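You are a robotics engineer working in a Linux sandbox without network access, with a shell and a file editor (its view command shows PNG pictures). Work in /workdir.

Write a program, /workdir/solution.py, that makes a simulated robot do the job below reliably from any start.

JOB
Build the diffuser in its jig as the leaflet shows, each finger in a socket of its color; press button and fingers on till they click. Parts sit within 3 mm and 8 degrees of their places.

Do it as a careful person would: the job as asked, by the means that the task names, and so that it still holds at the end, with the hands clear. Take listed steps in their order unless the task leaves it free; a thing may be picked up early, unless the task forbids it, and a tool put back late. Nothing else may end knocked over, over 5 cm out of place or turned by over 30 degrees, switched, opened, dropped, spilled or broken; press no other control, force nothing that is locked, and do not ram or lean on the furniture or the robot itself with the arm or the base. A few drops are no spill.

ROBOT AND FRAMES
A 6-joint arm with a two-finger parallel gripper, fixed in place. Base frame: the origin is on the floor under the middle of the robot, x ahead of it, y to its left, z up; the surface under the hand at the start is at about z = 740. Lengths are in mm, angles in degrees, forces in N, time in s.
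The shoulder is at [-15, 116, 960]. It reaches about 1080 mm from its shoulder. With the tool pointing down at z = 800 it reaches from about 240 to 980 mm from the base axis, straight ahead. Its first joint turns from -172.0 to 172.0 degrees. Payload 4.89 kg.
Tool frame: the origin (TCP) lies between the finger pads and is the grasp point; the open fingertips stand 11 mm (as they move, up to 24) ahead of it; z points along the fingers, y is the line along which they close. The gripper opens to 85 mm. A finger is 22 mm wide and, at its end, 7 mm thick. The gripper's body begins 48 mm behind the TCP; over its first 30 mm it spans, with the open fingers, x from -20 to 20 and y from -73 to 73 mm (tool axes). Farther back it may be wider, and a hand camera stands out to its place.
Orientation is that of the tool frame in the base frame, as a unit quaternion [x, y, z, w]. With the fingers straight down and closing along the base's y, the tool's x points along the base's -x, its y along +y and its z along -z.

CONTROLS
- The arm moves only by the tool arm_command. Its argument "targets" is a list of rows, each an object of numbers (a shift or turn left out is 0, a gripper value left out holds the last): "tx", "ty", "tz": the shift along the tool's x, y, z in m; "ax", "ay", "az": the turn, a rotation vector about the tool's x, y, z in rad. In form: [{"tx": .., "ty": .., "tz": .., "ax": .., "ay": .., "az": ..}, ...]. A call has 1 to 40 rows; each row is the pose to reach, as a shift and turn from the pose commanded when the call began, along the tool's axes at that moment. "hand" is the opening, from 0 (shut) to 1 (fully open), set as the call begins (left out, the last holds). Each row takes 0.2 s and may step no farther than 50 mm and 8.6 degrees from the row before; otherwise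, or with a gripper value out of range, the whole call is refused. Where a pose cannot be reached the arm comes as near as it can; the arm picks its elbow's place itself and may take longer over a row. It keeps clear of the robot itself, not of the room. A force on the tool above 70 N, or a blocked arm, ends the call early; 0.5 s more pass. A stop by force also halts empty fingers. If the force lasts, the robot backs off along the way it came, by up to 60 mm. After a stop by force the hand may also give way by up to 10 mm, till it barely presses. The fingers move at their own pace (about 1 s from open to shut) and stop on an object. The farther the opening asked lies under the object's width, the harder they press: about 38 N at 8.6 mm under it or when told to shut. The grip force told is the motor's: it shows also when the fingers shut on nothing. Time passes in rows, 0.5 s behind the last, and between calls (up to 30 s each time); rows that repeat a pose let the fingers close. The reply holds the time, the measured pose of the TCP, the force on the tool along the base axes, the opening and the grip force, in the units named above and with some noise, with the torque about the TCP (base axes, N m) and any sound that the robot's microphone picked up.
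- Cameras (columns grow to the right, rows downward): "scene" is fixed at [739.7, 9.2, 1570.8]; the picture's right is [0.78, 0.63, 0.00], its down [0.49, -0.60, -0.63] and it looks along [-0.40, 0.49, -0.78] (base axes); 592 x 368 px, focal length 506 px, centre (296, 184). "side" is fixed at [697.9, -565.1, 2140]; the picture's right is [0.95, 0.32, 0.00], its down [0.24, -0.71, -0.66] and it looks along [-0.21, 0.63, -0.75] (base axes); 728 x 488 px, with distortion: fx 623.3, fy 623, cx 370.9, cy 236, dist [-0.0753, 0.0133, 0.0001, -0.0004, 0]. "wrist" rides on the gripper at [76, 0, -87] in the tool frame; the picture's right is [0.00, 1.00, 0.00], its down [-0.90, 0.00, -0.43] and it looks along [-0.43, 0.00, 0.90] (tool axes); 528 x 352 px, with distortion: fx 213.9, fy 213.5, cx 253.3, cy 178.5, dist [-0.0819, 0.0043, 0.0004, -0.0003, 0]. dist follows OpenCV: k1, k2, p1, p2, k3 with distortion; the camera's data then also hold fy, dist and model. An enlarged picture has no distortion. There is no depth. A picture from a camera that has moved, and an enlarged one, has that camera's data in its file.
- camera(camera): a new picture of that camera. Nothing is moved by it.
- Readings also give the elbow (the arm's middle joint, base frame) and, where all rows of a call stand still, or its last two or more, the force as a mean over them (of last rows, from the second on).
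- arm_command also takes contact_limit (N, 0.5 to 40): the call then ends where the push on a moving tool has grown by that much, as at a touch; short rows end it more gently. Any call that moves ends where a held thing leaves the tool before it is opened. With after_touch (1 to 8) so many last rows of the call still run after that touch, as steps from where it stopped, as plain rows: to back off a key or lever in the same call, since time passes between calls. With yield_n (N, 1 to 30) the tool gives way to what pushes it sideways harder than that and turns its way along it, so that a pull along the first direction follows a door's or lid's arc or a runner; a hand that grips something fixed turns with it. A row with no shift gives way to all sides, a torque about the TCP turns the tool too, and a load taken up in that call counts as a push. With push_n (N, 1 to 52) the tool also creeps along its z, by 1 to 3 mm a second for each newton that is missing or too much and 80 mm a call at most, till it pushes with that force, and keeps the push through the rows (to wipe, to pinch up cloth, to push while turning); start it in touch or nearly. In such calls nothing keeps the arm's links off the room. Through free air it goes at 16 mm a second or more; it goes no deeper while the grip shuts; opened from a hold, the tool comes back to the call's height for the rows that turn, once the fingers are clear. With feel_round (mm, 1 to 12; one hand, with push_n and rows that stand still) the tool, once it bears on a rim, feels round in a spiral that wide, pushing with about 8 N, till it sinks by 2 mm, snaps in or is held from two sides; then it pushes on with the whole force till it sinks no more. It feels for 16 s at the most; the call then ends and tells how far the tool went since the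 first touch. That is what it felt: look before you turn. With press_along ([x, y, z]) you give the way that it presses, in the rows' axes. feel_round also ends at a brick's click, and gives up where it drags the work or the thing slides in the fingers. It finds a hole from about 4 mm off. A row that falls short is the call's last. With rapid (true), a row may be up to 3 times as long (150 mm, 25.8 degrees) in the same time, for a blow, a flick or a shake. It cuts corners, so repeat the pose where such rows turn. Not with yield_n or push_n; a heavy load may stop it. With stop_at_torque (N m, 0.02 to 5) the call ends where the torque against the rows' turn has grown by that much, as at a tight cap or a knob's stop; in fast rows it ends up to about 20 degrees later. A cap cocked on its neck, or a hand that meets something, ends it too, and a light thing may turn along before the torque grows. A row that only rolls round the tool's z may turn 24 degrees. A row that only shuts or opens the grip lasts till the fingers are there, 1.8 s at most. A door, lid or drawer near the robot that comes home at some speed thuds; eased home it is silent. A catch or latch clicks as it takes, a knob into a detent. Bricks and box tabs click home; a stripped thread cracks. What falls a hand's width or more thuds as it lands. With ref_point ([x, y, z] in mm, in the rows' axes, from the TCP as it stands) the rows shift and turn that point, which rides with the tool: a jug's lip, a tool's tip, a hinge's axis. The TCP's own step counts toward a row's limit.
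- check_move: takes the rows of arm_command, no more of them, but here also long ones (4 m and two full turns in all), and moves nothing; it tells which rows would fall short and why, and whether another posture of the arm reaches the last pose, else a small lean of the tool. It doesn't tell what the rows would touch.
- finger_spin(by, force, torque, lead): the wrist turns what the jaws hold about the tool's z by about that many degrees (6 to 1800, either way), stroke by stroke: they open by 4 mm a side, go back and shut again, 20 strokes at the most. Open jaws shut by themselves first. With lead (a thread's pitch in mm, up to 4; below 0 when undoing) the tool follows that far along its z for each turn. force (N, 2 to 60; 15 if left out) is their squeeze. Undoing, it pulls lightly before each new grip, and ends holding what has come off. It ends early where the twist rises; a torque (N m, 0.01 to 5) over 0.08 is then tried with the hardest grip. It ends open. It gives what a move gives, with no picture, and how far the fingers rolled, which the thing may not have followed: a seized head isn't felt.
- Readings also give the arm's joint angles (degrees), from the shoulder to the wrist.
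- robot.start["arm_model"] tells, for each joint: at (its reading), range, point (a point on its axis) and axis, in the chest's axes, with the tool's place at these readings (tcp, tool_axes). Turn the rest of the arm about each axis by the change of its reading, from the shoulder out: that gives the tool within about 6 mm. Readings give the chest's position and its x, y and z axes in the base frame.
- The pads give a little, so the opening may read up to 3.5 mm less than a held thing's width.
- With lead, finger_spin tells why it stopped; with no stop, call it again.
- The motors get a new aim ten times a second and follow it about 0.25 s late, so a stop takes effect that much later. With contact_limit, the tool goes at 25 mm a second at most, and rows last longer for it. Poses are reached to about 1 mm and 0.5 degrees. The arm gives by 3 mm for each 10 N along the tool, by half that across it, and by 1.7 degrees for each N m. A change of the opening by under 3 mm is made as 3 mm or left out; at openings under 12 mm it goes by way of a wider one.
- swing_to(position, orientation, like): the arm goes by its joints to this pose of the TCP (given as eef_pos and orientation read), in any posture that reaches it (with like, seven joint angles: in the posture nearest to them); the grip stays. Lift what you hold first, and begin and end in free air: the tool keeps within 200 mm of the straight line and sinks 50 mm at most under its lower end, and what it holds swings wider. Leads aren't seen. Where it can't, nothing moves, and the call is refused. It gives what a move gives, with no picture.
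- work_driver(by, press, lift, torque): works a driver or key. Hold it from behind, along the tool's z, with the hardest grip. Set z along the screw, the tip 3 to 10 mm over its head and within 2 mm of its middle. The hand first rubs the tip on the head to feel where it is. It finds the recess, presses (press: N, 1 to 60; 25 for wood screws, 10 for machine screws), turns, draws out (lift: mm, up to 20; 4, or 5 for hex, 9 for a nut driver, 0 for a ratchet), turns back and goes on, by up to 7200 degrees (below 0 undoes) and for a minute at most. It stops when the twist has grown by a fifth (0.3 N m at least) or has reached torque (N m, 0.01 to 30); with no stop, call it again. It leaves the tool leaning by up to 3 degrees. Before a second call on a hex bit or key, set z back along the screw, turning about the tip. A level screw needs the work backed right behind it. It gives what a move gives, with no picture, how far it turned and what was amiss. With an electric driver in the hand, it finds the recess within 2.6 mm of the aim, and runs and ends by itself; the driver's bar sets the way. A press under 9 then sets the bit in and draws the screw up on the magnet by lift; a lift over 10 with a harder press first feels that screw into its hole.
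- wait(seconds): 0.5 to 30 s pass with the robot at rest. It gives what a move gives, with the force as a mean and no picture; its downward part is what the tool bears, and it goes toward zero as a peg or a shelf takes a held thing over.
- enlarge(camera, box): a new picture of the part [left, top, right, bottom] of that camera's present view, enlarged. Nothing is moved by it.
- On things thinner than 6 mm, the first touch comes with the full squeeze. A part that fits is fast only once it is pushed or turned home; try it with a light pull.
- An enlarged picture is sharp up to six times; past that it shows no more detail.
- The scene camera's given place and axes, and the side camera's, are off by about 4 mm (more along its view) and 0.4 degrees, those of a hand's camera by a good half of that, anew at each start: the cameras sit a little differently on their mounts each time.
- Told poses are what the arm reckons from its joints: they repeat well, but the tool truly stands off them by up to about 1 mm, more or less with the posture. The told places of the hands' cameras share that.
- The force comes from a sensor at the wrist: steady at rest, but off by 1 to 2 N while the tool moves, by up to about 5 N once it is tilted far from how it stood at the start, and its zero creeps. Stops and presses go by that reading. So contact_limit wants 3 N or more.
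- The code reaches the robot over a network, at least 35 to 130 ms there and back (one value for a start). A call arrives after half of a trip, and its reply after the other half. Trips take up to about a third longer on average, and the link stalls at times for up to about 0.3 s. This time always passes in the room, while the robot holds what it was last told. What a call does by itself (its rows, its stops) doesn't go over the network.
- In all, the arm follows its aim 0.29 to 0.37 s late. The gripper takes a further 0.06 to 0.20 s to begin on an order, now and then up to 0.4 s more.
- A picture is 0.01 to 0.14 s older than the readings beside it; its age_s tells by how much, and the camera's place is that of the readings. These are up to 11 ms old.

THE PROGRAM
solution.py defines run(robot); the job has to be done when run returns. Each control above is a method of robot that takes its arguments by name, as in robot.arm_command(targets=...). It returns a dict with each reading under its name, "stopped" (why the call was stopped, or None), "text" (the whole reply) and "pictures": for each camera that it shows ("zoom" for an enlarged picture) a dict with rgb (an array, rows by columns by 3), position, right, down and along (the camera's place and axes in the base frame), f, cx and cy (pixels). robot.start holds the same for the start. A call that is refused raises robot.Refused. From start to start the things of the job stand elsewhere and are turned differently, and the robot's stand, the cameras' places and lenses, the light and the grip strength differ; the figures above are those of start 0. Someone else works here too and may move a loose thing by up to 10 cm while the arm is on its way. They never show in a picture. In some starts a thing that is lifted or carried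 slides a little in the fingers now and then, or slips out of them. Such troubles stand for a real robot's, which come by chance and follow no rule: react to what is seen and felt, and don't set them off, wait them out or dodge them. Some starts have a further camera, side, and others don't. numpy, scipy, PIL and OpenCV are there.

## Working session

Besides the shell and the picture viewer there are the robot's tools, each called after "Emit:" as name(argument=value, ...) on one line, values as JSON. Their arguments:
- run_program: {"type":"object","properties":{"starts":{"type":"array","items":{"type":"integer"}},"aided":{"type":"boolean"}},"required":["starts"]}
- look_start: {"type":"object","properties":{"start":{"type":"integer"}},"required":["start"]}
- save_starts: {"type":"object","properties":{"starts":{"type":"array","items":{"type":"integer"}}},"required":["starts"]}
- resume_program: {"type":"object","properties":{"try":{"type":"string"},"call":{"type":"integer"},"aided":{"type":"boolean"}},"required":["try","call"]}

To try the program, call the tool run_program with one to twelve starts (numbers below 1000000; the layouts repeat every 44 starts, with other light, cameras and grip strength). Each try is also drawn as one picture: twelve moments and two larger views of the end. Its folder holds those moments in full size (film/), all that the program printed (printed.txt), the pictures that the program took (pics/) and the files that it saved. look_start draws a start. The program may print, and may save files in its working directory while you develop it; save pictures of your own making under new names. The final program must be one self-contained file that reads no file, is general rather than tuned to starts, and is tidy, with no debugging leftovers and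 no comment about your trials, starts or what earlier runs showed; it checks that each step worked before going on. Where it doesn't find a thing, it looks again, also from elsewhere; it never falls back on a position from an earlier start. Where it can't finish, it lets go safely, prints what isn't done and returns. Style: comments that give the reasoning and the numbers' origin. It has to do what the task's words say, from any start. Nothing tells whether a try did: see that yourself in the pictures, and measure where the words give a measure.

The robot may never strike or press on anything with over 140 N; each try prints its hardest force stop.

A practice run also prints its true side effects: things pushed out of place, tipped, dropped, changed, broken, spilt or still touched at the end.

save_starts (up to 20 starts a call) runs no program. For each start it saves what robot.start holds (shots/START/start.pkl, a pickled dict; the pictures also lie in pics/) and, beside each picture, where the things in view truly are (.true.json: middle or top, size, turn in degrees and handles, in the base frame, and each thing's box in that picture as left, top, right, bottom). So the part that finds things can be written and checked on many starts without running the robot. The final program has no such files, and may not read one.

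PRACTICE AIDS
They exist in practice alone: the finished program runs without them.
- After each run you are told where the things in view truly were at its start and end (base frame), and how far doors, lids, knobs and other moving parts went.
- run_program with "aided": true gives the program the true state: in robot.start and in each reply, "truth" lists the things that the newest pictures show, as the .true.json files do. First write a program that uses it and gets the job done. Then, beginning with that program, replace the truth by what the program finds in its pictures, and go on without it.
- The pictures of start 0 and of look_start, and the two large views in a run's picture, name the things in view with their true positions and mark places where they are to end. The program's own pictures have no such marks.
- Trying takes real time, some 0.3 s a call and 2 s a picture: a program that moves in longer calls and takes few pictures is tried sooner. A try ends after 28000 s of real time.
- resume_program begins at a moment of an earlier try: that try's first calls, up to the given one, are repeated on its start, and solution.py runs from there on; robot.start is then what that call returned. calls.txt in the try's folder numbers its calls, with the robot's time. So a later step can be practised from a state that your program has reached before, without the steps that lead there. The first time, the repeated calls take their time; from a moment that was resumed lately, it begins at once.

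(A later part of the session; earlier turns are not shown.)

Emit:
resume_program(try="007_start7", call=79, aided=true)

```text
start 7: the program ran to its end; ended at 260 s after 86 calls; force stops 2, the hardest at 77 N; side effects: df bowl was pushed out of place; picture: runs/008_start7/film.png
truly, at the start (base frame, mm): air baffle middle [611.0, 635.0, 752.0], turned -55.0 degrees; face plate middle [388.0, 715.0, 751.0], turned -132.0 degrees; center button middle [327.0, 406.0, 749.0], turned -164.0 degrees; long finger middle [528.0, 358.0, 747.0], turned -13.0 degrees; long finger middle [573.0, 689.0, 747.0], turned 59.0 degrees; long finger middle [670.0, 547.0, 747.0], turned -180.0 degrees; short finger middle [324.0, 539.0, 747.0], turned 135.0 degrees; short finger middle [466.0, 478.0, 747.0], turned 105.0 degrees; short finger middle [415.0, 540.0, 747.0], turned 151.0 degrees; lamp lens middle [214.0, 687.0, 753.0], turned -45.0 degrees; medium roller middle [265.0, 738.0, 771.0], turned -45.0 degrees; diffuser bowl middle [491.0, 590.0, 796.0], turned -45.0 degrees; heat dial middle [170.0, 731.0, 748.0], turned -5.0 degrees; small roller middle [221.0, 782.0, 771.0], turned -45.0 degrees; small roller middle [126.0, 775.0, 771.0], turned -45.0 degrees; large roller middle [316.0, 789.0, 771.0], turned -45.0 degrees
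truly, at the end (base frame, mm): air baffle middle [493.0, 587.0, 831.0], turned -96.0 degrees; face plate middle [493.0, 576.0, 850.0], turned -166.0 degrees; center button middle [492.0, 566.0, 868.0], turned -166.0 degrees; long finger middle [465.0, 544.0, 846.0], turned -61.0 degrees; long finger middle [573.0, 689.0, 747.0], turned 59.0 degrees; long finger middle [670.0, 547.0, 747.0], turned -180.0 degrees; short finger middle [324.0, 539.0, 747.0], turned 135.0 degrees; short finger middle [466.0, 478.0, 747.0], turned 105.0 degrees; short finger middle [415.0, 540.0, 747.0], turned 151.0 degrees; diffuser bowl middle [493.0, 594.0, 821.0], turned -37.0 degrees; diffuser leaflet middle [692.0, 766.0, 873.0], turned -47.0 degrees; medium roller middle [265.0, 738.0, 771.0], turned -45.0 degrees; large roller middle [316.0, 789.0, 771.0], turned -45.0 degrees; red gift box lid flap middle [485.0, 257.0, 741.0], turned to -0.0 degrees (shut 90.0, open 0.0); red gift box right lid wing middle [620.0, 276.0, 741.0], turned to 0.0 degrees (shut 90.0, open 0.0); large roller middle [367.0, 840.0, 771.0], turned -45.0 degrees
truly, parts that move: red gift box lid flap turns from 90 (shut) to 0 (open) degrees: -0 at the start, -0 to -0 on the way, -0 at the end; red gift box lid turns from 90 (shut) to 0 (open) degrees: -0 at the start, -0 to -0 on the way, -0 at the end; red gift box right lid wing turns from 90 (shut) to 0 (open) degrees: 0 at the start, 0 to 0 on the way, 0 at the end; red gift box left lid wing turns from 90 (shut) to 0 (open) degrees: 0 at the start, 0 to 0 on the way, 0 at the end; red gift box back wall turns from 90 (shut) to 0 (open) degrees: -0 at the start, -0 to -0 on the way, -0 at the end; red gift box right back ear turns from 90 (shut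) to 0 (open) degrees: 0 at the start, 0 to 0 on the way, 0 at the end; red gift box right side turns from 90 (shut) to 0 (open) degrees: -0 at the start, -0 to -0 on the way, -0 at the end
at 77 N
   truth [('short finger', [466.0, 478.0, 747.0], 90)]
inhand [0. 0. 0.] [-0.  0.  1.] 0.0
place [675.84 424.64 780.85] 58.916614213148684 [[822.45 278.04 905.84]
 [750.73 264.71 974.34]
 [775.21 132.97 974.34]] pad over shoulder 7.398731840085702
   truth []
inhand [-3.08 -3.26 -2.14] [0.09 0.04 1.  ] 0.09411764705882353 [ 3.62 -3.87 12.08]
True [-0.54 -4.44  1.75] time: 224.9 | eef_pos: [675.3, 420.2, 782.6] | contact_force: [3.4, 0.5, 1.2] | gripper_width: 0.0 | finger_force: 28.8 | stops so far: 2, the hardest at 77 N
   truth []
stand [ 1.42  1.15 -0.  ] 0.19718309859154928
[ 1.39  1.47 -0.37] [-0.05 -0.13  0.99]
[-0.06 -0.6  27.6 ]
time: 238.6 | eef_pos: [616.9, 467.4, 779.2] | contact_force: [0.1, -0.1, -0.1] | mean force: [0.03, -0.08, -0.09] | gripper_width: 0.0 | finger_force: 28.9 | stops so far: 2, the hardest at 77 N
   truth []
plate [491.2 587.5 818.6] -133.19734522056234 0.11936936936936937
   truth []
inhand [-3.96 -4.8  -3.12] [-0.14 -0.24  0.96] 0.3 [-2.71 -4.83 10.66]
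True [ 0.88  0.23 12.81] time: 248.9 | eef_pos: [503.6, 549.4, 866.5] | contact_force: [0.2, -0.2, 0.3] | gripper_width: 0.0 | finger_force: 28.9 | stops so far: 2, the hardest at 77 N | stopped in row 4: the force on the tool changed by as much as was as
True [ 2.38 -0.17  3.71] time: 254.0 | eef_pos: [505.1, 549.0, 857.4] | contact_force: [2.1, -2.7, 3.6] | gripper_width: 0.0 | finger_force: 28.8 | stops so far: 2, the hardest at 77 N | stopped in row 23: the force on the tool changed by as much as was a
[ 1.08 -0.27  4.21] time: 255.1 | eef_pos: [503.8, 548.9, 857.9] | contact_force: [2.5, -3.0, 4.7] | mean force: [2.74, -2.45, 4.0] | gripper_width: 0.0 | finger_force: 28.7 | stops so far: 2, the hardest at 77 N
time: 257.7 | eef_pos: [505.5, 547.5, 862.6] | contact_force: [2.3, -4.0, 9.2] | mean force: [1.8, -3.23, 6.4] | gripper_width: 26.0 | finger_force: 0.1 | stops so far: 2, the hardest at 77 N
STOP time: 259.8
eef_pos: [503.3, 550.4, 923.6]
orientation: [-0.383, 0.924, -0.002, -0.001]
contact_force: [0.0, 0.0, -0.3]
mean force: [-0.17, -0.22, -0.01]
moment: [-0.02, -0.02, 0.0]
gripper_width: 26.0
finger_force: 0.1
joint angles: [40.3, 33.1, 0.0, 79.3, 112.3, 90.2, -4.7]
elbow: [232.9, 156.1, 1316.2]
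joints allow a turn about the tool's z of: [180.0, -170.0]
chest position: [-0.0, 0.1, 960.2]
chest axes: [[1.0, 0.0, 0.0], [0.0, 1.0, 0.0], [0.0, 0.0, 1.0]]
stops so far: 2, the hardest at 77 N
[0. 0. 0.]
   truth [('long finger', [465.0, 544.0, 846.0], 31)]
```

```bash
cd /workdir; ls; ls runs; cat runs/008_start7/printed.txt; ls runs/008_start7 runs/008_start7/pics
```

```text
dev
pics
runs
shots
solution.py
start0
002_start1
003_start7
004_start7
005_start7
006_start7
007_start7
008_start7
{'base': array([ 60. ,   0.1, 960.2]), 'upper': np.float64(425.01455182376316), 'fore': np.float64(391.9981371411183), 'offset': np.float64(133.99540302994322), 'tool': np.float64(242.09350000000015), 'link': np.float64(100.05959197643679)}
wait [-0.7  0.7  0.8]
wait [-0.7  0.7  0.9]
wait [-0.7  0.7  0.9]
corr [ 0.3  0.  -0.5]
corr [ 0.3  0.  -0.5]
corr [0.5 0.  0.9]
corr [-0.7 -0.2 -0.3]
corr [-0.1 -0.1  0.4]
corr [ 0.1 -0.3 -0.2]
updown [ 0.1 -0.2  0.7]
updown [-0.2  0.3  0.8]
updown [-0.3  0.5  0.9]
updown [0.  0.5 0.9]
updown [0.  0.3 1. ]
updown [-0.5  0.3  0.7]
   truth [('long finger', [528.0, 358.0, 747.0], 95)]
Thing(kind='pink', p=array([525.84, 371.15, 747.61]), R=array([[-0.02,  0.98,  0.2 ],
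       [ 0.09,  0.2 , -0.98],
       [-1.  ,  0.  , -0.09]]), match=0.9851851851851852)
grasp [530.41 348.95 765.86] 281.6464174455366 -42.0 [[563.11 190.3  945.77]
 [464.01 179.38 954.16]
 [478.67  46.19 954.16]]
time: 152.7 | eef_pos: [529.0, 348.7, 766.9] | contact_force: [2.6, 0.8, 0.5] | mean force: [2.86, 0.82, 0.64] | gripper_width: 26.0 | finger_force: 0.1
time: 154.2 | eef_pos: [529.0, 348.7, 767.0] | contact_force: [2.9, 1.3, 0.9] | mean force: [2.89, 0.99, 0.74] | gripper_width: 13.6 | finger_force: 35.3
   truth [('long finger', [527.0, 358.0, 806.0], 95)]
inhand [ 0.13 -1.36  0.39] [-0.01  0.01  1.  ] 0.8674698795180723
place [596.57 416.7  772.46] 53.23542158689367 [[733.7  279.56 917.36]
 [654.64 262.84 976.36]
 [682.37 131.74 976.36]] pad over shoulder -2.368926471156101
   truth [('long finger', [581.0, 431.0, 779.0], 0)]
inhand [-1.2  -1.19 -0.58] [-0.02  0.01  1.  ] 0.891566265060241 [ 0.8  -0.57 13.83]
True [-1.37 -0.6   2.44] time: 167.3 | eef_pos: [595.2, 416.1, 774.9] | contact_force: [3.5, 1.3, 1.5] | gripper_width: 13.6 | finger_force: 35.9 | stopped in row 7: the force on the tool changed by as much as was asked; the commanded pose now lies on the
   truth [('long finger', [580.0, 431.0, 766.0], 0)]
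stand [ 0.39 -0.86 -0.  ] 1.0
[ 0.22 -1.03  1.47] [-0.02 -0.02  1.  ]
[-1.14  0.06 26.8 ]
time: 180.6 | eef_pos: [579.3, 429.8, 778.9] | contact_force: [-2.2, 2.6, 0.3] | mean force: [-1.56, 1.83, 0.43] | gripper_width: 14.0 | finger_force: 36.0
   truth []
plate [492.24 589.17 818.58] -134.07906793672583 0.8552036199095022
   truth [('long finger', [465.0, 560.0, 853.0], 2)]
inhand [ 0.87 -2.85 -0.33] [-0.17 -0.06  0.98] 0.5730337078651685 [ 0.14 -2.85 11.69]
True [-0.21  0.17  1.93] time: 191.8 | eef_pos: [463.4, 559.8, 855.6] | contact_force: [0.4, 0.3, 1.1] | gripper_width: 14.0 | finger_force: 36.1 | stopped in row 7: the force on the tool changed by as much as was asked; the commanded pose now lies on the
True [-0.21  0.57  0.03] time: 195.3 | eef_pos: [463.4, 560.2, 853.7] | contact_force: [0.7, 0.2, 1.3] | gripper_width: 13.6 | finger_force: 35.8 | heard: snap | stopped in row 14: the force on the tool changed by as much as was asked; the commanded pose 
[-0.21 -0.33  0.13] time: 196.3 | eef_pos: [463.4, 559.3, 853.8] | contact_force: [-0.2, 0.6, 0.1] | mean force: [0.29, 0.55, 0.43] | gripper_width: 13.6 | finger_force: 35.8
time: 197.7 | eef_pos: [463.5, 559.4, 853.3] | contact_force: [-0.1, 0.1, 0.1] | mean force: [-0.05, 0.18, 0.03] | gripper_width: 25.6 | finger_force: 0.0
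[-0.2 -0.1 -0.4]
   truth [('long finger', [465.0, 560.0, 842.0], 0)]
STOP time: 203.4
eef_pos: [519.7, 533.0, 847.6]
orientation: [-0.383, 0.924, 0.003, 0.002]
contact_force: [-1.9, 0.5, 18.2]
mean force: [-1.29, 0.41, 15.48]
moment: [0.32, 0.2, 0.07]
gripper_width: 26.4
finger_force: 2.4
joint angles: [38.1, 37.4, 0.0, 84.7, 122.4, 89.6, -6.9]
elbow: [258.9, 165.0, 1297.0]
joints allow a turn about the tool's z of: [180.0, -160.0]
chest position: [-0.3, -0.2, 960.2]
chest axes: [[1.0, 0.0, 0.0004], [0.0, 1.0, 0.0003], [-0.0004, -0.0003, 1.0]]
   truth [('short finger', [466.0, 478.0, 747.0], 90)]
Thing(kind='teal', p=array([468.59, 469.05, 746.6 ]), R=array([[ 0.  , -0.96, -0.26],
       [-0.  , -0.26,  0.96],
       [-1.  ,  0.  , -0.  ]]), match=0.9904761904761905)
grasp [463.   489.5  766.12] 105.29141587470873 -40.0 [[421.96 639.61 951.58]
 [363.9  570.46 994.7 ]
 [466.52 484.3  994.7 ]]
STOP time: 207.9
eef_pos: [463.0, 489.3, 862.0]
orientation: [0.57, 0.746, -0.212, 0.272]
contact_force: [-1.5, 0.2, -1.1]
mean force: [-1.68, -0.3, -0.92]
moment: [-0.13, -0.15, 0.09]
gripper_width: 25.6
finger_force: 0.1
joint angles: [50.0, 42.6, 0.0, 75.2, 91.7, 121.9, 132.4]
elbow: [239.0, 225.1, 1272.9]
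joints allow a turn about the tool's z of: [40.0, -300.0]
chest position: [-0.0, 0.1, 960.2]
chest axes: [[1.0, 0.0, 0.0], [0.0, 1.0, 0.0], [0.0, 0.0, 1.0]]
STOP time: 209.6
eef_pos: [465.4, 496.4, 825.6]
orientation: [0.581, 0.756, -0.162, 0.256]
contact_force: [-2.6, -1.7, 3.2]
mean force: [-6.06, -1.0, 57.57]
moment: [0.33, -0.13, 0.18]
gripper_width: 25.6
finger_force: 0.1
joint angles: [49.6, 42.7, 0.0, 80.7, 104.2, 120.1, 130.0]
elbow: [241.0, 223.9, 1271.9]
joints allow a turn about the tool's z of: [40.0, -300.0]
chest position: [-0.1, -0.0, 960.2]
chest axes: [[1.0, 0.0, 0.0001], [0.0, 1.0, 0.0001], [-0.0001, -0.0001, 1.0]]
stops so far: 1, the hardest at 70 N
stopped in row 4: the force on the tool passed its limit at 70 N (the readings are from after the stop); the commanded pose is now the measured one
STOP time: 212.6
eef_pos: [467.3, 499.1, 819.1]
orientation: [0.591, 0.759, -0.128, 0.239]
contact_force: [-3.2, -2.6, 5.6]
moment: [0.57, -0.16, 0.23]
gripper_width: 25.6
finger_force: 0.1
joint angles: [49.1, 41.6, 0.0, 83.9, 110.8, 118.2, 128.6]
elbow: [239.2, 217.8, 1278.1]
joints allow a turn about the tool's z of: [40.0, -300.0]
chest position: [-0.1, -0.1, 960.2]
chest axes: [[1.0, 0.0, 0.0001], [0.0, 1.0, 0.0002], [-0.0001, -0.0002, 1.0]]
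heard: pop
stops so far: 2, the hardest at 77 N
stopped in row 10: the force on the tool passed its limit at 77 N (the readings are from after the stop); the commanded pose is now the measured one
time: 212.6 | eef_pos: [467.3, 499.1, 819.1] | contact_force: [-3.2, -2.6, 5.6] | gripper_width: 25.6 | finger_force: 0.1 | heard: pop | stops so far: 2, the hardest at 77 N | stopped in row 10: the force on the tool passed its li
time: 214.2 | eef_pos: [466.7, 498.2, 820.7] | contact_force: [-3.0, -0.4, 3.4] | gripper_width: 0.0 | finger_force: 29.4 | stops so far: 2, the hardest at 77 N
   truth [('short finger', [466.0, 478.0, 747.0], 90)]
inhand [0. 0. 0.] [-0.  0.  1.] 0.0
place [675.84 424.64 780.85] 58.916614213148684 [[822.45 278.04 905.84]
 [750.73 264.71 974.34]
 [775.21 132.97 974.34]] pad over shoulder 7.398731840085702
   truth []
inhand [-3.08 -3.26 -2.14] [0.09 0.04 1.  ] 0.09411764705882353 [ 3.62 -3.87 12.08]
True [-0.54 -4.44  1.75] time: 224.9 | eef_pos: [675.3, 420.2, 782.6] | contact_force: [3.4, 0.5, 1.2] | gripper_width: 0.0 | finger_force: 28.8 | stops so far: 2, the hardest at 77 N
   truth []
stand [ 1.42  1.15 -0.  ] 0.19718309859154928
[ 1.39  1.47 -0.37] [-0.05 -0.13  0.99]
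[-0.06 -0.6  27.6 ]
time: 238.6 | eef_pos: [616.9, 467.4, 779.2] | contact_force: [0.1, -0.1, -0.1] | mean force: [0.03, -0.08, -0.09] | gripper_width: 0.0 | finger_force: 28.9 | stops so far: 2, the hardest at 77 N
   truth []
plate [491.2 587.5 818.6] -133.19734522056234 0.11936936936936937
   truth []
inhand [-3.96 -4.8  -3.12] [-0.14 -0.24  0.96] 0.3 [-2.71 -4.83 10.66]
True [ 0.88  0.23 12.81] time: 248.9 | eef_pos: [503.6, 549.4, 866.5] | contact_force: [0.2, -0.2, 0.3] | gripper_width: 0.0 | finger_force: 28.9 | stops so far: 2, the hardest at 77 N | stopped in row 4: the force on the tool changed by as much as was as
True [ 2.38 -0.17  3.71] time: 254.0 | eef_pos: [505.1, 549.0, 857.4] | contact_force: [2.1, -2.7, 3.6] | gripper_width: 0.0 | finger_force: 28.8 | stops so far: 2, the hardest at 77 N | stopped in row 23: the force on the tool changed by as much as was a
[ 1.08 -0.27  4.21] time: 255.1 | eef_pos: [503.8, 548.9, 857.9] | contact_force: [2.5, -3.0, 4.7] | mean force: [2.74, -2.45, 4.0] | gripper_width: 0.0 | finger_force: 28.7 | stops so far: 2, the hardest at 77 N
time: 257.7 | eef_pos: [505.5, 547.5, 862.6] | contact_force: [2.3, -4.0, 9.2] | mean force: [1.8, -3.23, 6.4] | gripper_width: 26.0 | finger_force: 0.1 | stops so far: 2, the hardest at 77 N
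STOP time: 259.8
eef_pos: [503.3, 550.4, 923.6]
orientation: [-0.383, 0.924, -0.002, -0.001]
contact_force: [0.0, 0.0, -0.3]
mean force: [-0.17, -0.22, -0.01]
moment: [-0.02, -0.02, 0.0]
gripper_width: 26.0
finger_force: 0.1
joint angles: [40.3, 33.1, 0.0, 79.3, 112.3, 90.2, -4.7]
elbow: [232.9, 156.1, 1316.2]
joints allow a turn about the tool's z of: [180.0, -170.0]
chest position: [-0.0, 0.1, 960.2]
chest axes: [[1.0, 0.0, 0.0], [0.0, 1.0, 0.0], [0.0, 0.0, 1.0]]
stops so far: 2, the hardest at 77 N
[0. 0. 0.]
   truth [('long finger', [465.0, 544.0, 846.0], 31)]
runs/008_start7:
calls.txt
done0.pkl
done1.pkl
film
film.png
held0.pkl
held1.pkl
ins0.pkl
ins1.pkl
lie0.pkl
lie1.pkl
over0.pkl
over1.pkl
pics
plate0.pkl
plate1.pkl
printed.txt
solution.py
stand0.pkl
stand1.pkl

runs/008_start7/pics:
099_wrist.json
099_wrist.png
121_zoom.json
121_zoom.png
128_zoom.json
128_zoom.png
133_zoom.json
133_zoom.png
140_zoom.json
140_zoom.png
148_zoom.json
148_zoom.png
151_zoom.json
151_zoom.png
158_zoom.json
158_zoom.png
161_zoom.json
161_zoom.png
168_zoom.json
168_zoom.png
173_zoom.json
173_zoom.png
180_zoom.json
180_zoom.png
187_zoom.json
187_zoom.png
191_zoom.json
191_zoom.png
198_zoom.json
198_zoom.png
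```

```bash
cd /workdir; cat dev/src/10_head.py dev/src/20_vision.py
```

```text
"""Builds the hair-dryer diffuser in its jig.

The leaflet's order is: bowl (it stands in the jig), air baffle over the post,
face plate, centre button, three long pink fingers, three short teal fingers.

The hand's camera does the measuring; it is first calibrated on the six holes
of the finger rack. Fingers lie on the bench but go in upright, so each one is
taken with a leaning hand, swung upright, stood in the rack, and taken again
from above for a straight push into its socket.

Lengths are in mm, angles in degrees, forces in N. Sizes of parts and of the
station were measured in calibrated close-ups; sizes of the hand come from its
description and from photographs of it.
"""
from dataclasses import dataclass
from functools import cached_property, lru_cache

import cv2
import numpy as np
from scipy import ndimage
from scipy.optimize import least_squares
from scipy.spatial.transform import Rotation

UP = np.array([0.0, 0.0, 1.0])
NOMINAL_TABLE = 740.0       # from the task; refined by the calibration

# Heights are over the bench top.
RACK_TOP, RACK_HALF, RACK_PITCH, RACK_HOLE = 12.0, (41.0, 66.0), 50.0, 5.3
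RIM_TOP, RIM_RADIUS, RIM_INSIDE, POST_TOP = 92.0, 61.4, 58.6, 112.0
JIG_RADIUS = 66.0           # takes in the three legs and the bowl
PLATE_FACE, PLATE_RADIUS, SOCKET_CIRCLE, SOCKET_RING = 8.0, 58.5, 40.0, 9.4
PEG, FINGER_RADIUS = 8.0, 7.0
# Height of each part's underside when it is home.
SEAT = {"baffle": 56.5, "plate": 79.0, "button": 101.5}
FACE_HOME = SEAT["plate"] + PLATE_FACE

# Outlines as (height, radius). A finger's heights count from its shoulder.
FINGER_PEG = {"pink": [(-8, 3.1), (-6.5, 4.4), (0, 4.4)],
              "teal": [(-8, 2.1), (-6.5, 3.4), (0, 3.4)]}
FINGER_BODY = {"pink": [(0, 6.9), (12, 6.9), (24, 5.9), (34, 4.7), (35.6, 3.1)],
               "teal": [(0, 6.9), (11.5, 6.9), (18, 5.7), (23.7, 4.1), (24.7, 2.6)]}
BUTTON_BODY = [(0, 11), (13, 11), (15.5, 9), (16.9, 5), (17.4, 0.5)]
# The long finger rests on its taper, tip down; the short one lies level.
FINGER_DIP = {"pink": 5.0, "teal": 0.0}
# What the pads close on: diameter, and its lowest and highest point.
HUB = {"baffle": (16, 3.0, 25.0), "plate": (24, 8.0, 22.0), "button": (22, 0.0, 14.0)}
NAMES = {"baffle": "air baffle", "plate": "face plate", "button": "centre button",
         "pink": "long finger", "teal": "short finger"}


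class Setback(Exception):
    """A step did not work out; it may be tried again."""


class GiveUp(Exception):
    """The job cannot be finished."""


def heading(angle):
    return np.array([np.cos(np.radians(angle)), np.sin(np.radians(angle)), 0.0])


def bearing(vector):
    return float(np.degrees(np.arctan2(vector[1], vector[0])))


def wrap(angle, period=360.0):
    return (angle + period / 2) % period - period / 2


def norm(vectors):
    return np.linalg.norm(vectors, axis=-1)


def turn(degrees):
    return Rotation.from_rotvec(np.radians(degrees)).as_matrix()


def level(point, z):
    return np.array([point[0], point[1], z], float)


# ---------------------------------------------------------------- pictures

class View:
    """A picture with its camera; mount is the camera's shift and turn from its told pose."""

    def __init__(self, picture, mount=np.zeros(6), white=np.ones(3)):
        self.told_p = np.array(picture["position"], float)
        axes = np.array([picture["right"], picture["down"], picture["along"]], float).T
        self.told_R = Rotation.from_matrix(axes).as_matrix()
        self.focal = np.array([picture["f"], picture.get("fy") or picture["f"]], float)
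        self.centre = np.array([picture["cx"], picture["cy"]], float)
        self.dist = picture.get("dist")
        self.rgb = (np.asarray(picture["rgb"]) / white).astype(np.float32)
        self.size = np.array(self.rgb.shape[1::-1])
        self.remount(mount)

    def remount(self, mount):
        self.p = self.told_p + self.told_R @ mount[:3]
        self.R = self.told_R @ turn(mount[3:])

    def depth(self, points):
        return (points - self.p) @ self.R[:, 2]

    def project(self, points):
        local = (points - self.p) @ self.R
        x, y = np.moveaxis(local[..., :2] / np.maximum(local[..., 2:], 1e-3), -1, 0)
        if self.dist is not None:
            k1, k2, p1, p2, k3 = self.dist
            rr = np.minimum(x * x + y * y, 3.5)     # the lens model folds back farther out
            k = 1 + k1 * rr + k2 * rr ** 2 + k3 * rr ** 3
            x, y = (x * k + 2 * p1 * x * y + p2 * (rr + 2 * x * x),
                    y * k + 2 * p2 * x * y + p1 * (rr + 2 * y * y))
        return self.centre + self.focal * np.stack([x, y], -1)

    def shows(self, points, margin=0.0):
        pixel = self.project(points)
        return ((pixel > margin) & (pixel < self.size - margin)).all(-1)

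    def sample(self, pixels):
        """Colours at a grid of pixel positions; NaN outside the picture."""
        x, y = np.moveaxis(np.clip(pixels - 0.5, -9, 9999).astype(np.float32), -1, 0)
        return cv2.remap(self.rgb, x.copy(), y.copy(), cv2.INTER_LINEAR, borderValue=(np.nan,) * 3)

    def from_above(self, centre, half, step):
        """The level plane through centre, to scale: its colours and its points."""
        ticks = np.arange(-half, half + step / 2, step)
        x, y = np.meshgrid(ticks, ticks)
        points = centre + np.stack([x, y, 0 * x], -1)
        return self.sample(self.project(points)), points


def tone(rgb, name):
    """How much of a part's colour a pixel has. Pink is told from the red box by its blue."""
    r, g, b = np.moveaxis(rgb, -1, 0)
    if name == "pink":
        return np.minimum(r - g, 3 * (b - g))
    if name == "teal":
        return np.minimum(g - r, b - r)
    return -g if name == "dark" else g


def purity(rgb, name):
    """Tone apart from brightness: about 0.27 on a finger, under 0.05 on bench and mats."""
    return np.nan_to_num(tone(rgb, name) / (rgb.sum(-1) + 0.1))


def disc(radius):
    return cv2.getStructuringElement(cv2.MORPH_ELLIPSE, (2 * round(radius) + 1,) * 2)


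def blobs(mask, points, smallest, largest):
    """The points of each connected patch whose area (mm2) lies within the limits."""
    labels, _ = ndimage.label(mask)
    cell = norm(points[0, 1] - points[0, 0]) ** 2
    found = []
    for number, window in enumerate(ndimage.find_objects(labels), 1):
        patch = points[window][labels[window] == number]
        if smallest <= len(patch) * cell <= largest:
            found.append(patch)
    return found


def dark_spots(rgb, points, across, ratio):
    """Mask of spots up to so many mm across that are darker than all round them."""
    step = norm(points[0, 1] - points[0, 0])
    green = cv2.GaussianBlur(np.nan_to_num(rgb[..., 1]), (0, 0), 0.7)
    ground = cv2.morphologyEx(green, cv2.MORPH_CLOSE, disc(across / 2 / step))
    return (green < ratio * ground) & np.isfinite(rgb[..., 1])


# ------------------------------------------------------ fitting the models

def lathe(profile, at=(0.0, 0.0)):
    """Points on the circles of a round piece about the z axis."""
    angle = np.linspace(0, 2 * np.pi, 72, endpoint=False)
    return np.concatenate([np.c_[at[0] + r * np.cos(angle), at[1] + r * np.sin(angle), z + 0 * angle]
                           for z, r in profile])


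def socket_offset(index):
    """Socket 0 is pink and lies on the plate's x axis; the colours alternate."""
    return SOCKET_CIRCLE * heading(60 * index)


def socket_colour(index):
    return ("pink", "teal")[index % 2]


# A model is a list of convex pieces, each with the tone that is higher inside
# its outline than outside ("any" where that depends on what lies behind).
MODELS = {
    "hole": [(lathe([(0, RACK_HOLE)]), "dark")],
    "bowl": [(lathe([(RIM_TOP, RIM_INSIDE)]), "dark"), (lathe([(RIM_TOP, RIM_RADIUS)]), "any")],
    "baffle": [(lathe([(25, 4.5)]), "dark"), (lathe([(3, 24)]), "any")],
    "button": [(lathe(BUTTON_BODY), "dark")],
    "plate": [(lathe([(PLATE_FACE, SOCKET_RING)], socket_offset(k)), socket_colour(k)) for k in range(6)],
    **{c: [(lathe(FINGER_PEG[c]), c), (lathe(FINGER_BODY[c]), c)] for c in ("pink", "teal")},
}


@dataclass(eq=False)
class Thing:
    """A part and its pose: p is the middle of its underside (a finger's shoulder), R's z its axis."""
    kind: str
    p: np.ndarray
    R: np.ndarray
    match: float = 0.0      # share of the model's outline that the picture confirmed

    @property
    def axis(self):
        return self.R[:, 2]

    @property
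    def upright(self):
        return self.axis[2] > 0.94

    def moved(self, change):
        """After a shift along and a turn about its own axes."""
        return Thing(self.kind, self.p + self.R @ change[:3], self.R @ turn(change[3:]))

    def place(self, points):
        return self.p + points @ self.R.T


def outline(view, thing):
    """Points along the model's visible outline: (own coordinates, outward normals, tone) a piece."""
    pieces = MODELS[thing.kind]
    pixels = [view.project(thing.place(points)).astype(np.float32) for points, _ in pieces]
    hulls = [cv2.convexHull(pixel, returnPoints=False)[:, 0] for pixel in pixels]
    scale = view.focal[0] / view.depth(thing.p)
    for k, (points, name) in enumerate(pieces):
        loop = np.append(hulls[k], hulls[k][0])
        edges = np.diff(pixels[k][loop], axis=0)
        run = np.append(0, np.cumsum(norm(edges)))
        at = np.linspace(0, run[-1], int(np.clip(run[-1] / scale / 0.8, 24, 120)), endpoint=False)
        own = np.stack([np.interp(at, run, column) for column in points[loop].T], -1)
        edge = edges[np.searchsorted(run, at, "right") - 1]
        normals = np.c_[edge[:, 1], -edge[:, 0]] / norm(edge)[:, None]
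        pixel = view.project(thing.place(own))
        normals *= np.sign(((pixel - pixel.mean(0)) * normals).sum(1))[:, None]
        keep = np.ones(len(own), bool)
        if thing.kind in FINGER_BODY:       # peg and body each cover a stretch of the other
            other = pixels[1 - k][hulls[1 - k]]
            keep = np.array([cv2.pointPolygonTest(other, tuple(u), True) < -0.4 * scale for u in pixel])
        if keep.any():
            yield own[keep], normals[keep], name


def find_edges(view, thing, span):
    """Seeks the picture's edge within span mm of each outline point.

    Gives the points, their normals, the edge pixels, px per mm, and which are real edges.
    """
    found = []
    offsets = np.arange(-span - 1, span + 1.01, 0.05)
    for own, normals, name in outline(view, thing):
        world = thing.place(own)
        scale = view.focal[0] / view.depth(world)
        line = view.project(world)[:, None] + (normals * scale[:, None])[:, None] * offsets[:, None]
        colours = view.sample(line)
        blur = max(0.2, 1.2 / scale.mean()) / 0.05
        slope = -ndimage.gaussian_filter1d(tone(colours, name), blur, axis=1, order=1)
        slope = np.nan_to_num(abs(slope) if name == "any" else slope)
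        peaks = (slope[:, 1:-1] >= slope[:, :-2]) & (slope[:, 1:-1] > slope[:, 2:])
        best = 1 + (slope[:, 1:-1] * peaks * np.exp(-0.5 * (offsets[1:-1] / span) ** 2)).argmax(1)
        rows = np.arange(len(own))
        # An edge is a step of at least 3.5 % of the bench's white; grain stays under that.
        step = slope[rows, best] * blur * np.sqrt(2 * np.pi)
        found.append((own, normals, line[rows, best], scale, step > 0.035))
    return [np.concatenate(column) for column in zip(*found)]


def track(views, guess, freedom, spans=(3.0, 1.5, 0.8, 0.6)):
    """Fits a thing's outline to the pictures' edges.

    freedom is how far the guess may be off: mm along, then degrees about, its own axes.
    """
    change, freedom = np.zeros(6), np.array(freedom, float)
    for span in spans:
        edges = [find_edges(view, guess.moved(change), span) for view in views]
        real = np.concatenate([e[4] for e in edges])

        def gaps(trial):
            thing = guess.moved(trial)
            return np.concatenate([((view.project(thing.place(own)) - seen) * normals).sum(1) / scale
                                   for view, (own, normals, seen, scale, _) in zip(views, edges)])

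        def errors(trial):
            # Far edges belong to something else and count for less and less. Neighbouring
            # points err alike, so each is trusted to 0.5 mm only against the guess.
            gap, soft = gaps(trial)[real], span / 3
            return np.append(np.sign(gap) * soft * np.sqrt(np.log1p((gap / soft) ** 2)) / 0.5,
                             trial / freedom)

        change = least_squares(errors, change, x_scale=np.minimum(freedom, 1), max_nfev=15).x
    thing = guess.moved(change)
    thing.match = float(np.mean(real & (abs(gaps(change)) < 0.4)))
    return thing


# Freedoms of a thing that stands, of a plate, and of a finger that lies (its x is down).
STANDING, FLAT = (9, 9, 0.1, 0.1, 0.1, 0.1), (9, 9, 0.1, 0.1, 0.1, 20)
LYING, FREE = (0.1, 9, 9, 30, 0.2, 0.1), (9, 9, 9, 30, 30, 0.1)


def lying_finger(colour, shoulder, angle, floor):
    """A finger at rest on a floor, its tip toward angle."""
    dip = FINGER_DIP[colour]
    rise = FINGER_RADIUS * np.cos(np.radians(dip)) + FINGER_BODY[colour][1][0] * np.sin(np.radians(dip))
    return Thing(colour, level(shoulder, floor + rise), turn(angle * UP) @ turn([0, 90 + dip, 0]))


@lru_cache(maxsize=None)
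def finger_stencil(colour, angle, step):
    """A lying finger from above, shoulder in the middle: positive on it, negative just round it."""
    half = round(40 / step)
    shape = np.zeros((2 * half + 1,) * 2, np.uint8)
    finger = lying_finger(colour, np.zeros(3), angle, 0.0)
    for points, _ in MODELS[colour]:
        corners = np.rint((finger.place(points)[:, :2] / step + half) * 16).astype(np.int32)
        cv2.fillConvexPoly(shape, cv2.convexHull(corners), 1, shift=4)
    border = cv2.dilate(shape, disc(3 / step)) - shape
    return ((shape - 0.6 * border) / shape.sum()).astype(np.float32)


def match_fingers(view, colour, centre, half, step):
    """Rough poses of the fingers that lie on the level of centre, best first."""
    rgb, points = view.from_above(centre + FINGER_RADIUS * UP, half, step)
    mask = (purity(rgb, colour) > 0.12).astype(np.float32)
    found = []
    while mask.sum() * step ** 2 > 120 and len(found) < 4:
        scores = [cv2.filter2D(mask, -1, finger_stencil(colour, angle, step), borderType=cv2.BORDER_CONSTANT)
                  for angle in range(0, 360, 10)]
        k, row, column = np.unravel_index(np.argmax(scores), np.shape(scores))
        if scores[k][row, column] < 0.45:
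            break
        finger = lying_finger(colour, points[row, column], 10 * k, centre[2])
        finger.match = float(scores[k][row, column])
        found.append(finger)
        mask[off_axis(points, finger) < FINGER_RADIUS + 1.5] = 0
    return found


def off_axis(points, finger):
    """Distance of points from a finger's axis between its ends."""
    along = np.clip((points - finger.p) @ finger.axis, 3 - PEG, FINGER_BODY[finger.kind][-1][0] - 4)
    return norm(points - finger.p - along[..., None] * finger.axis)
```

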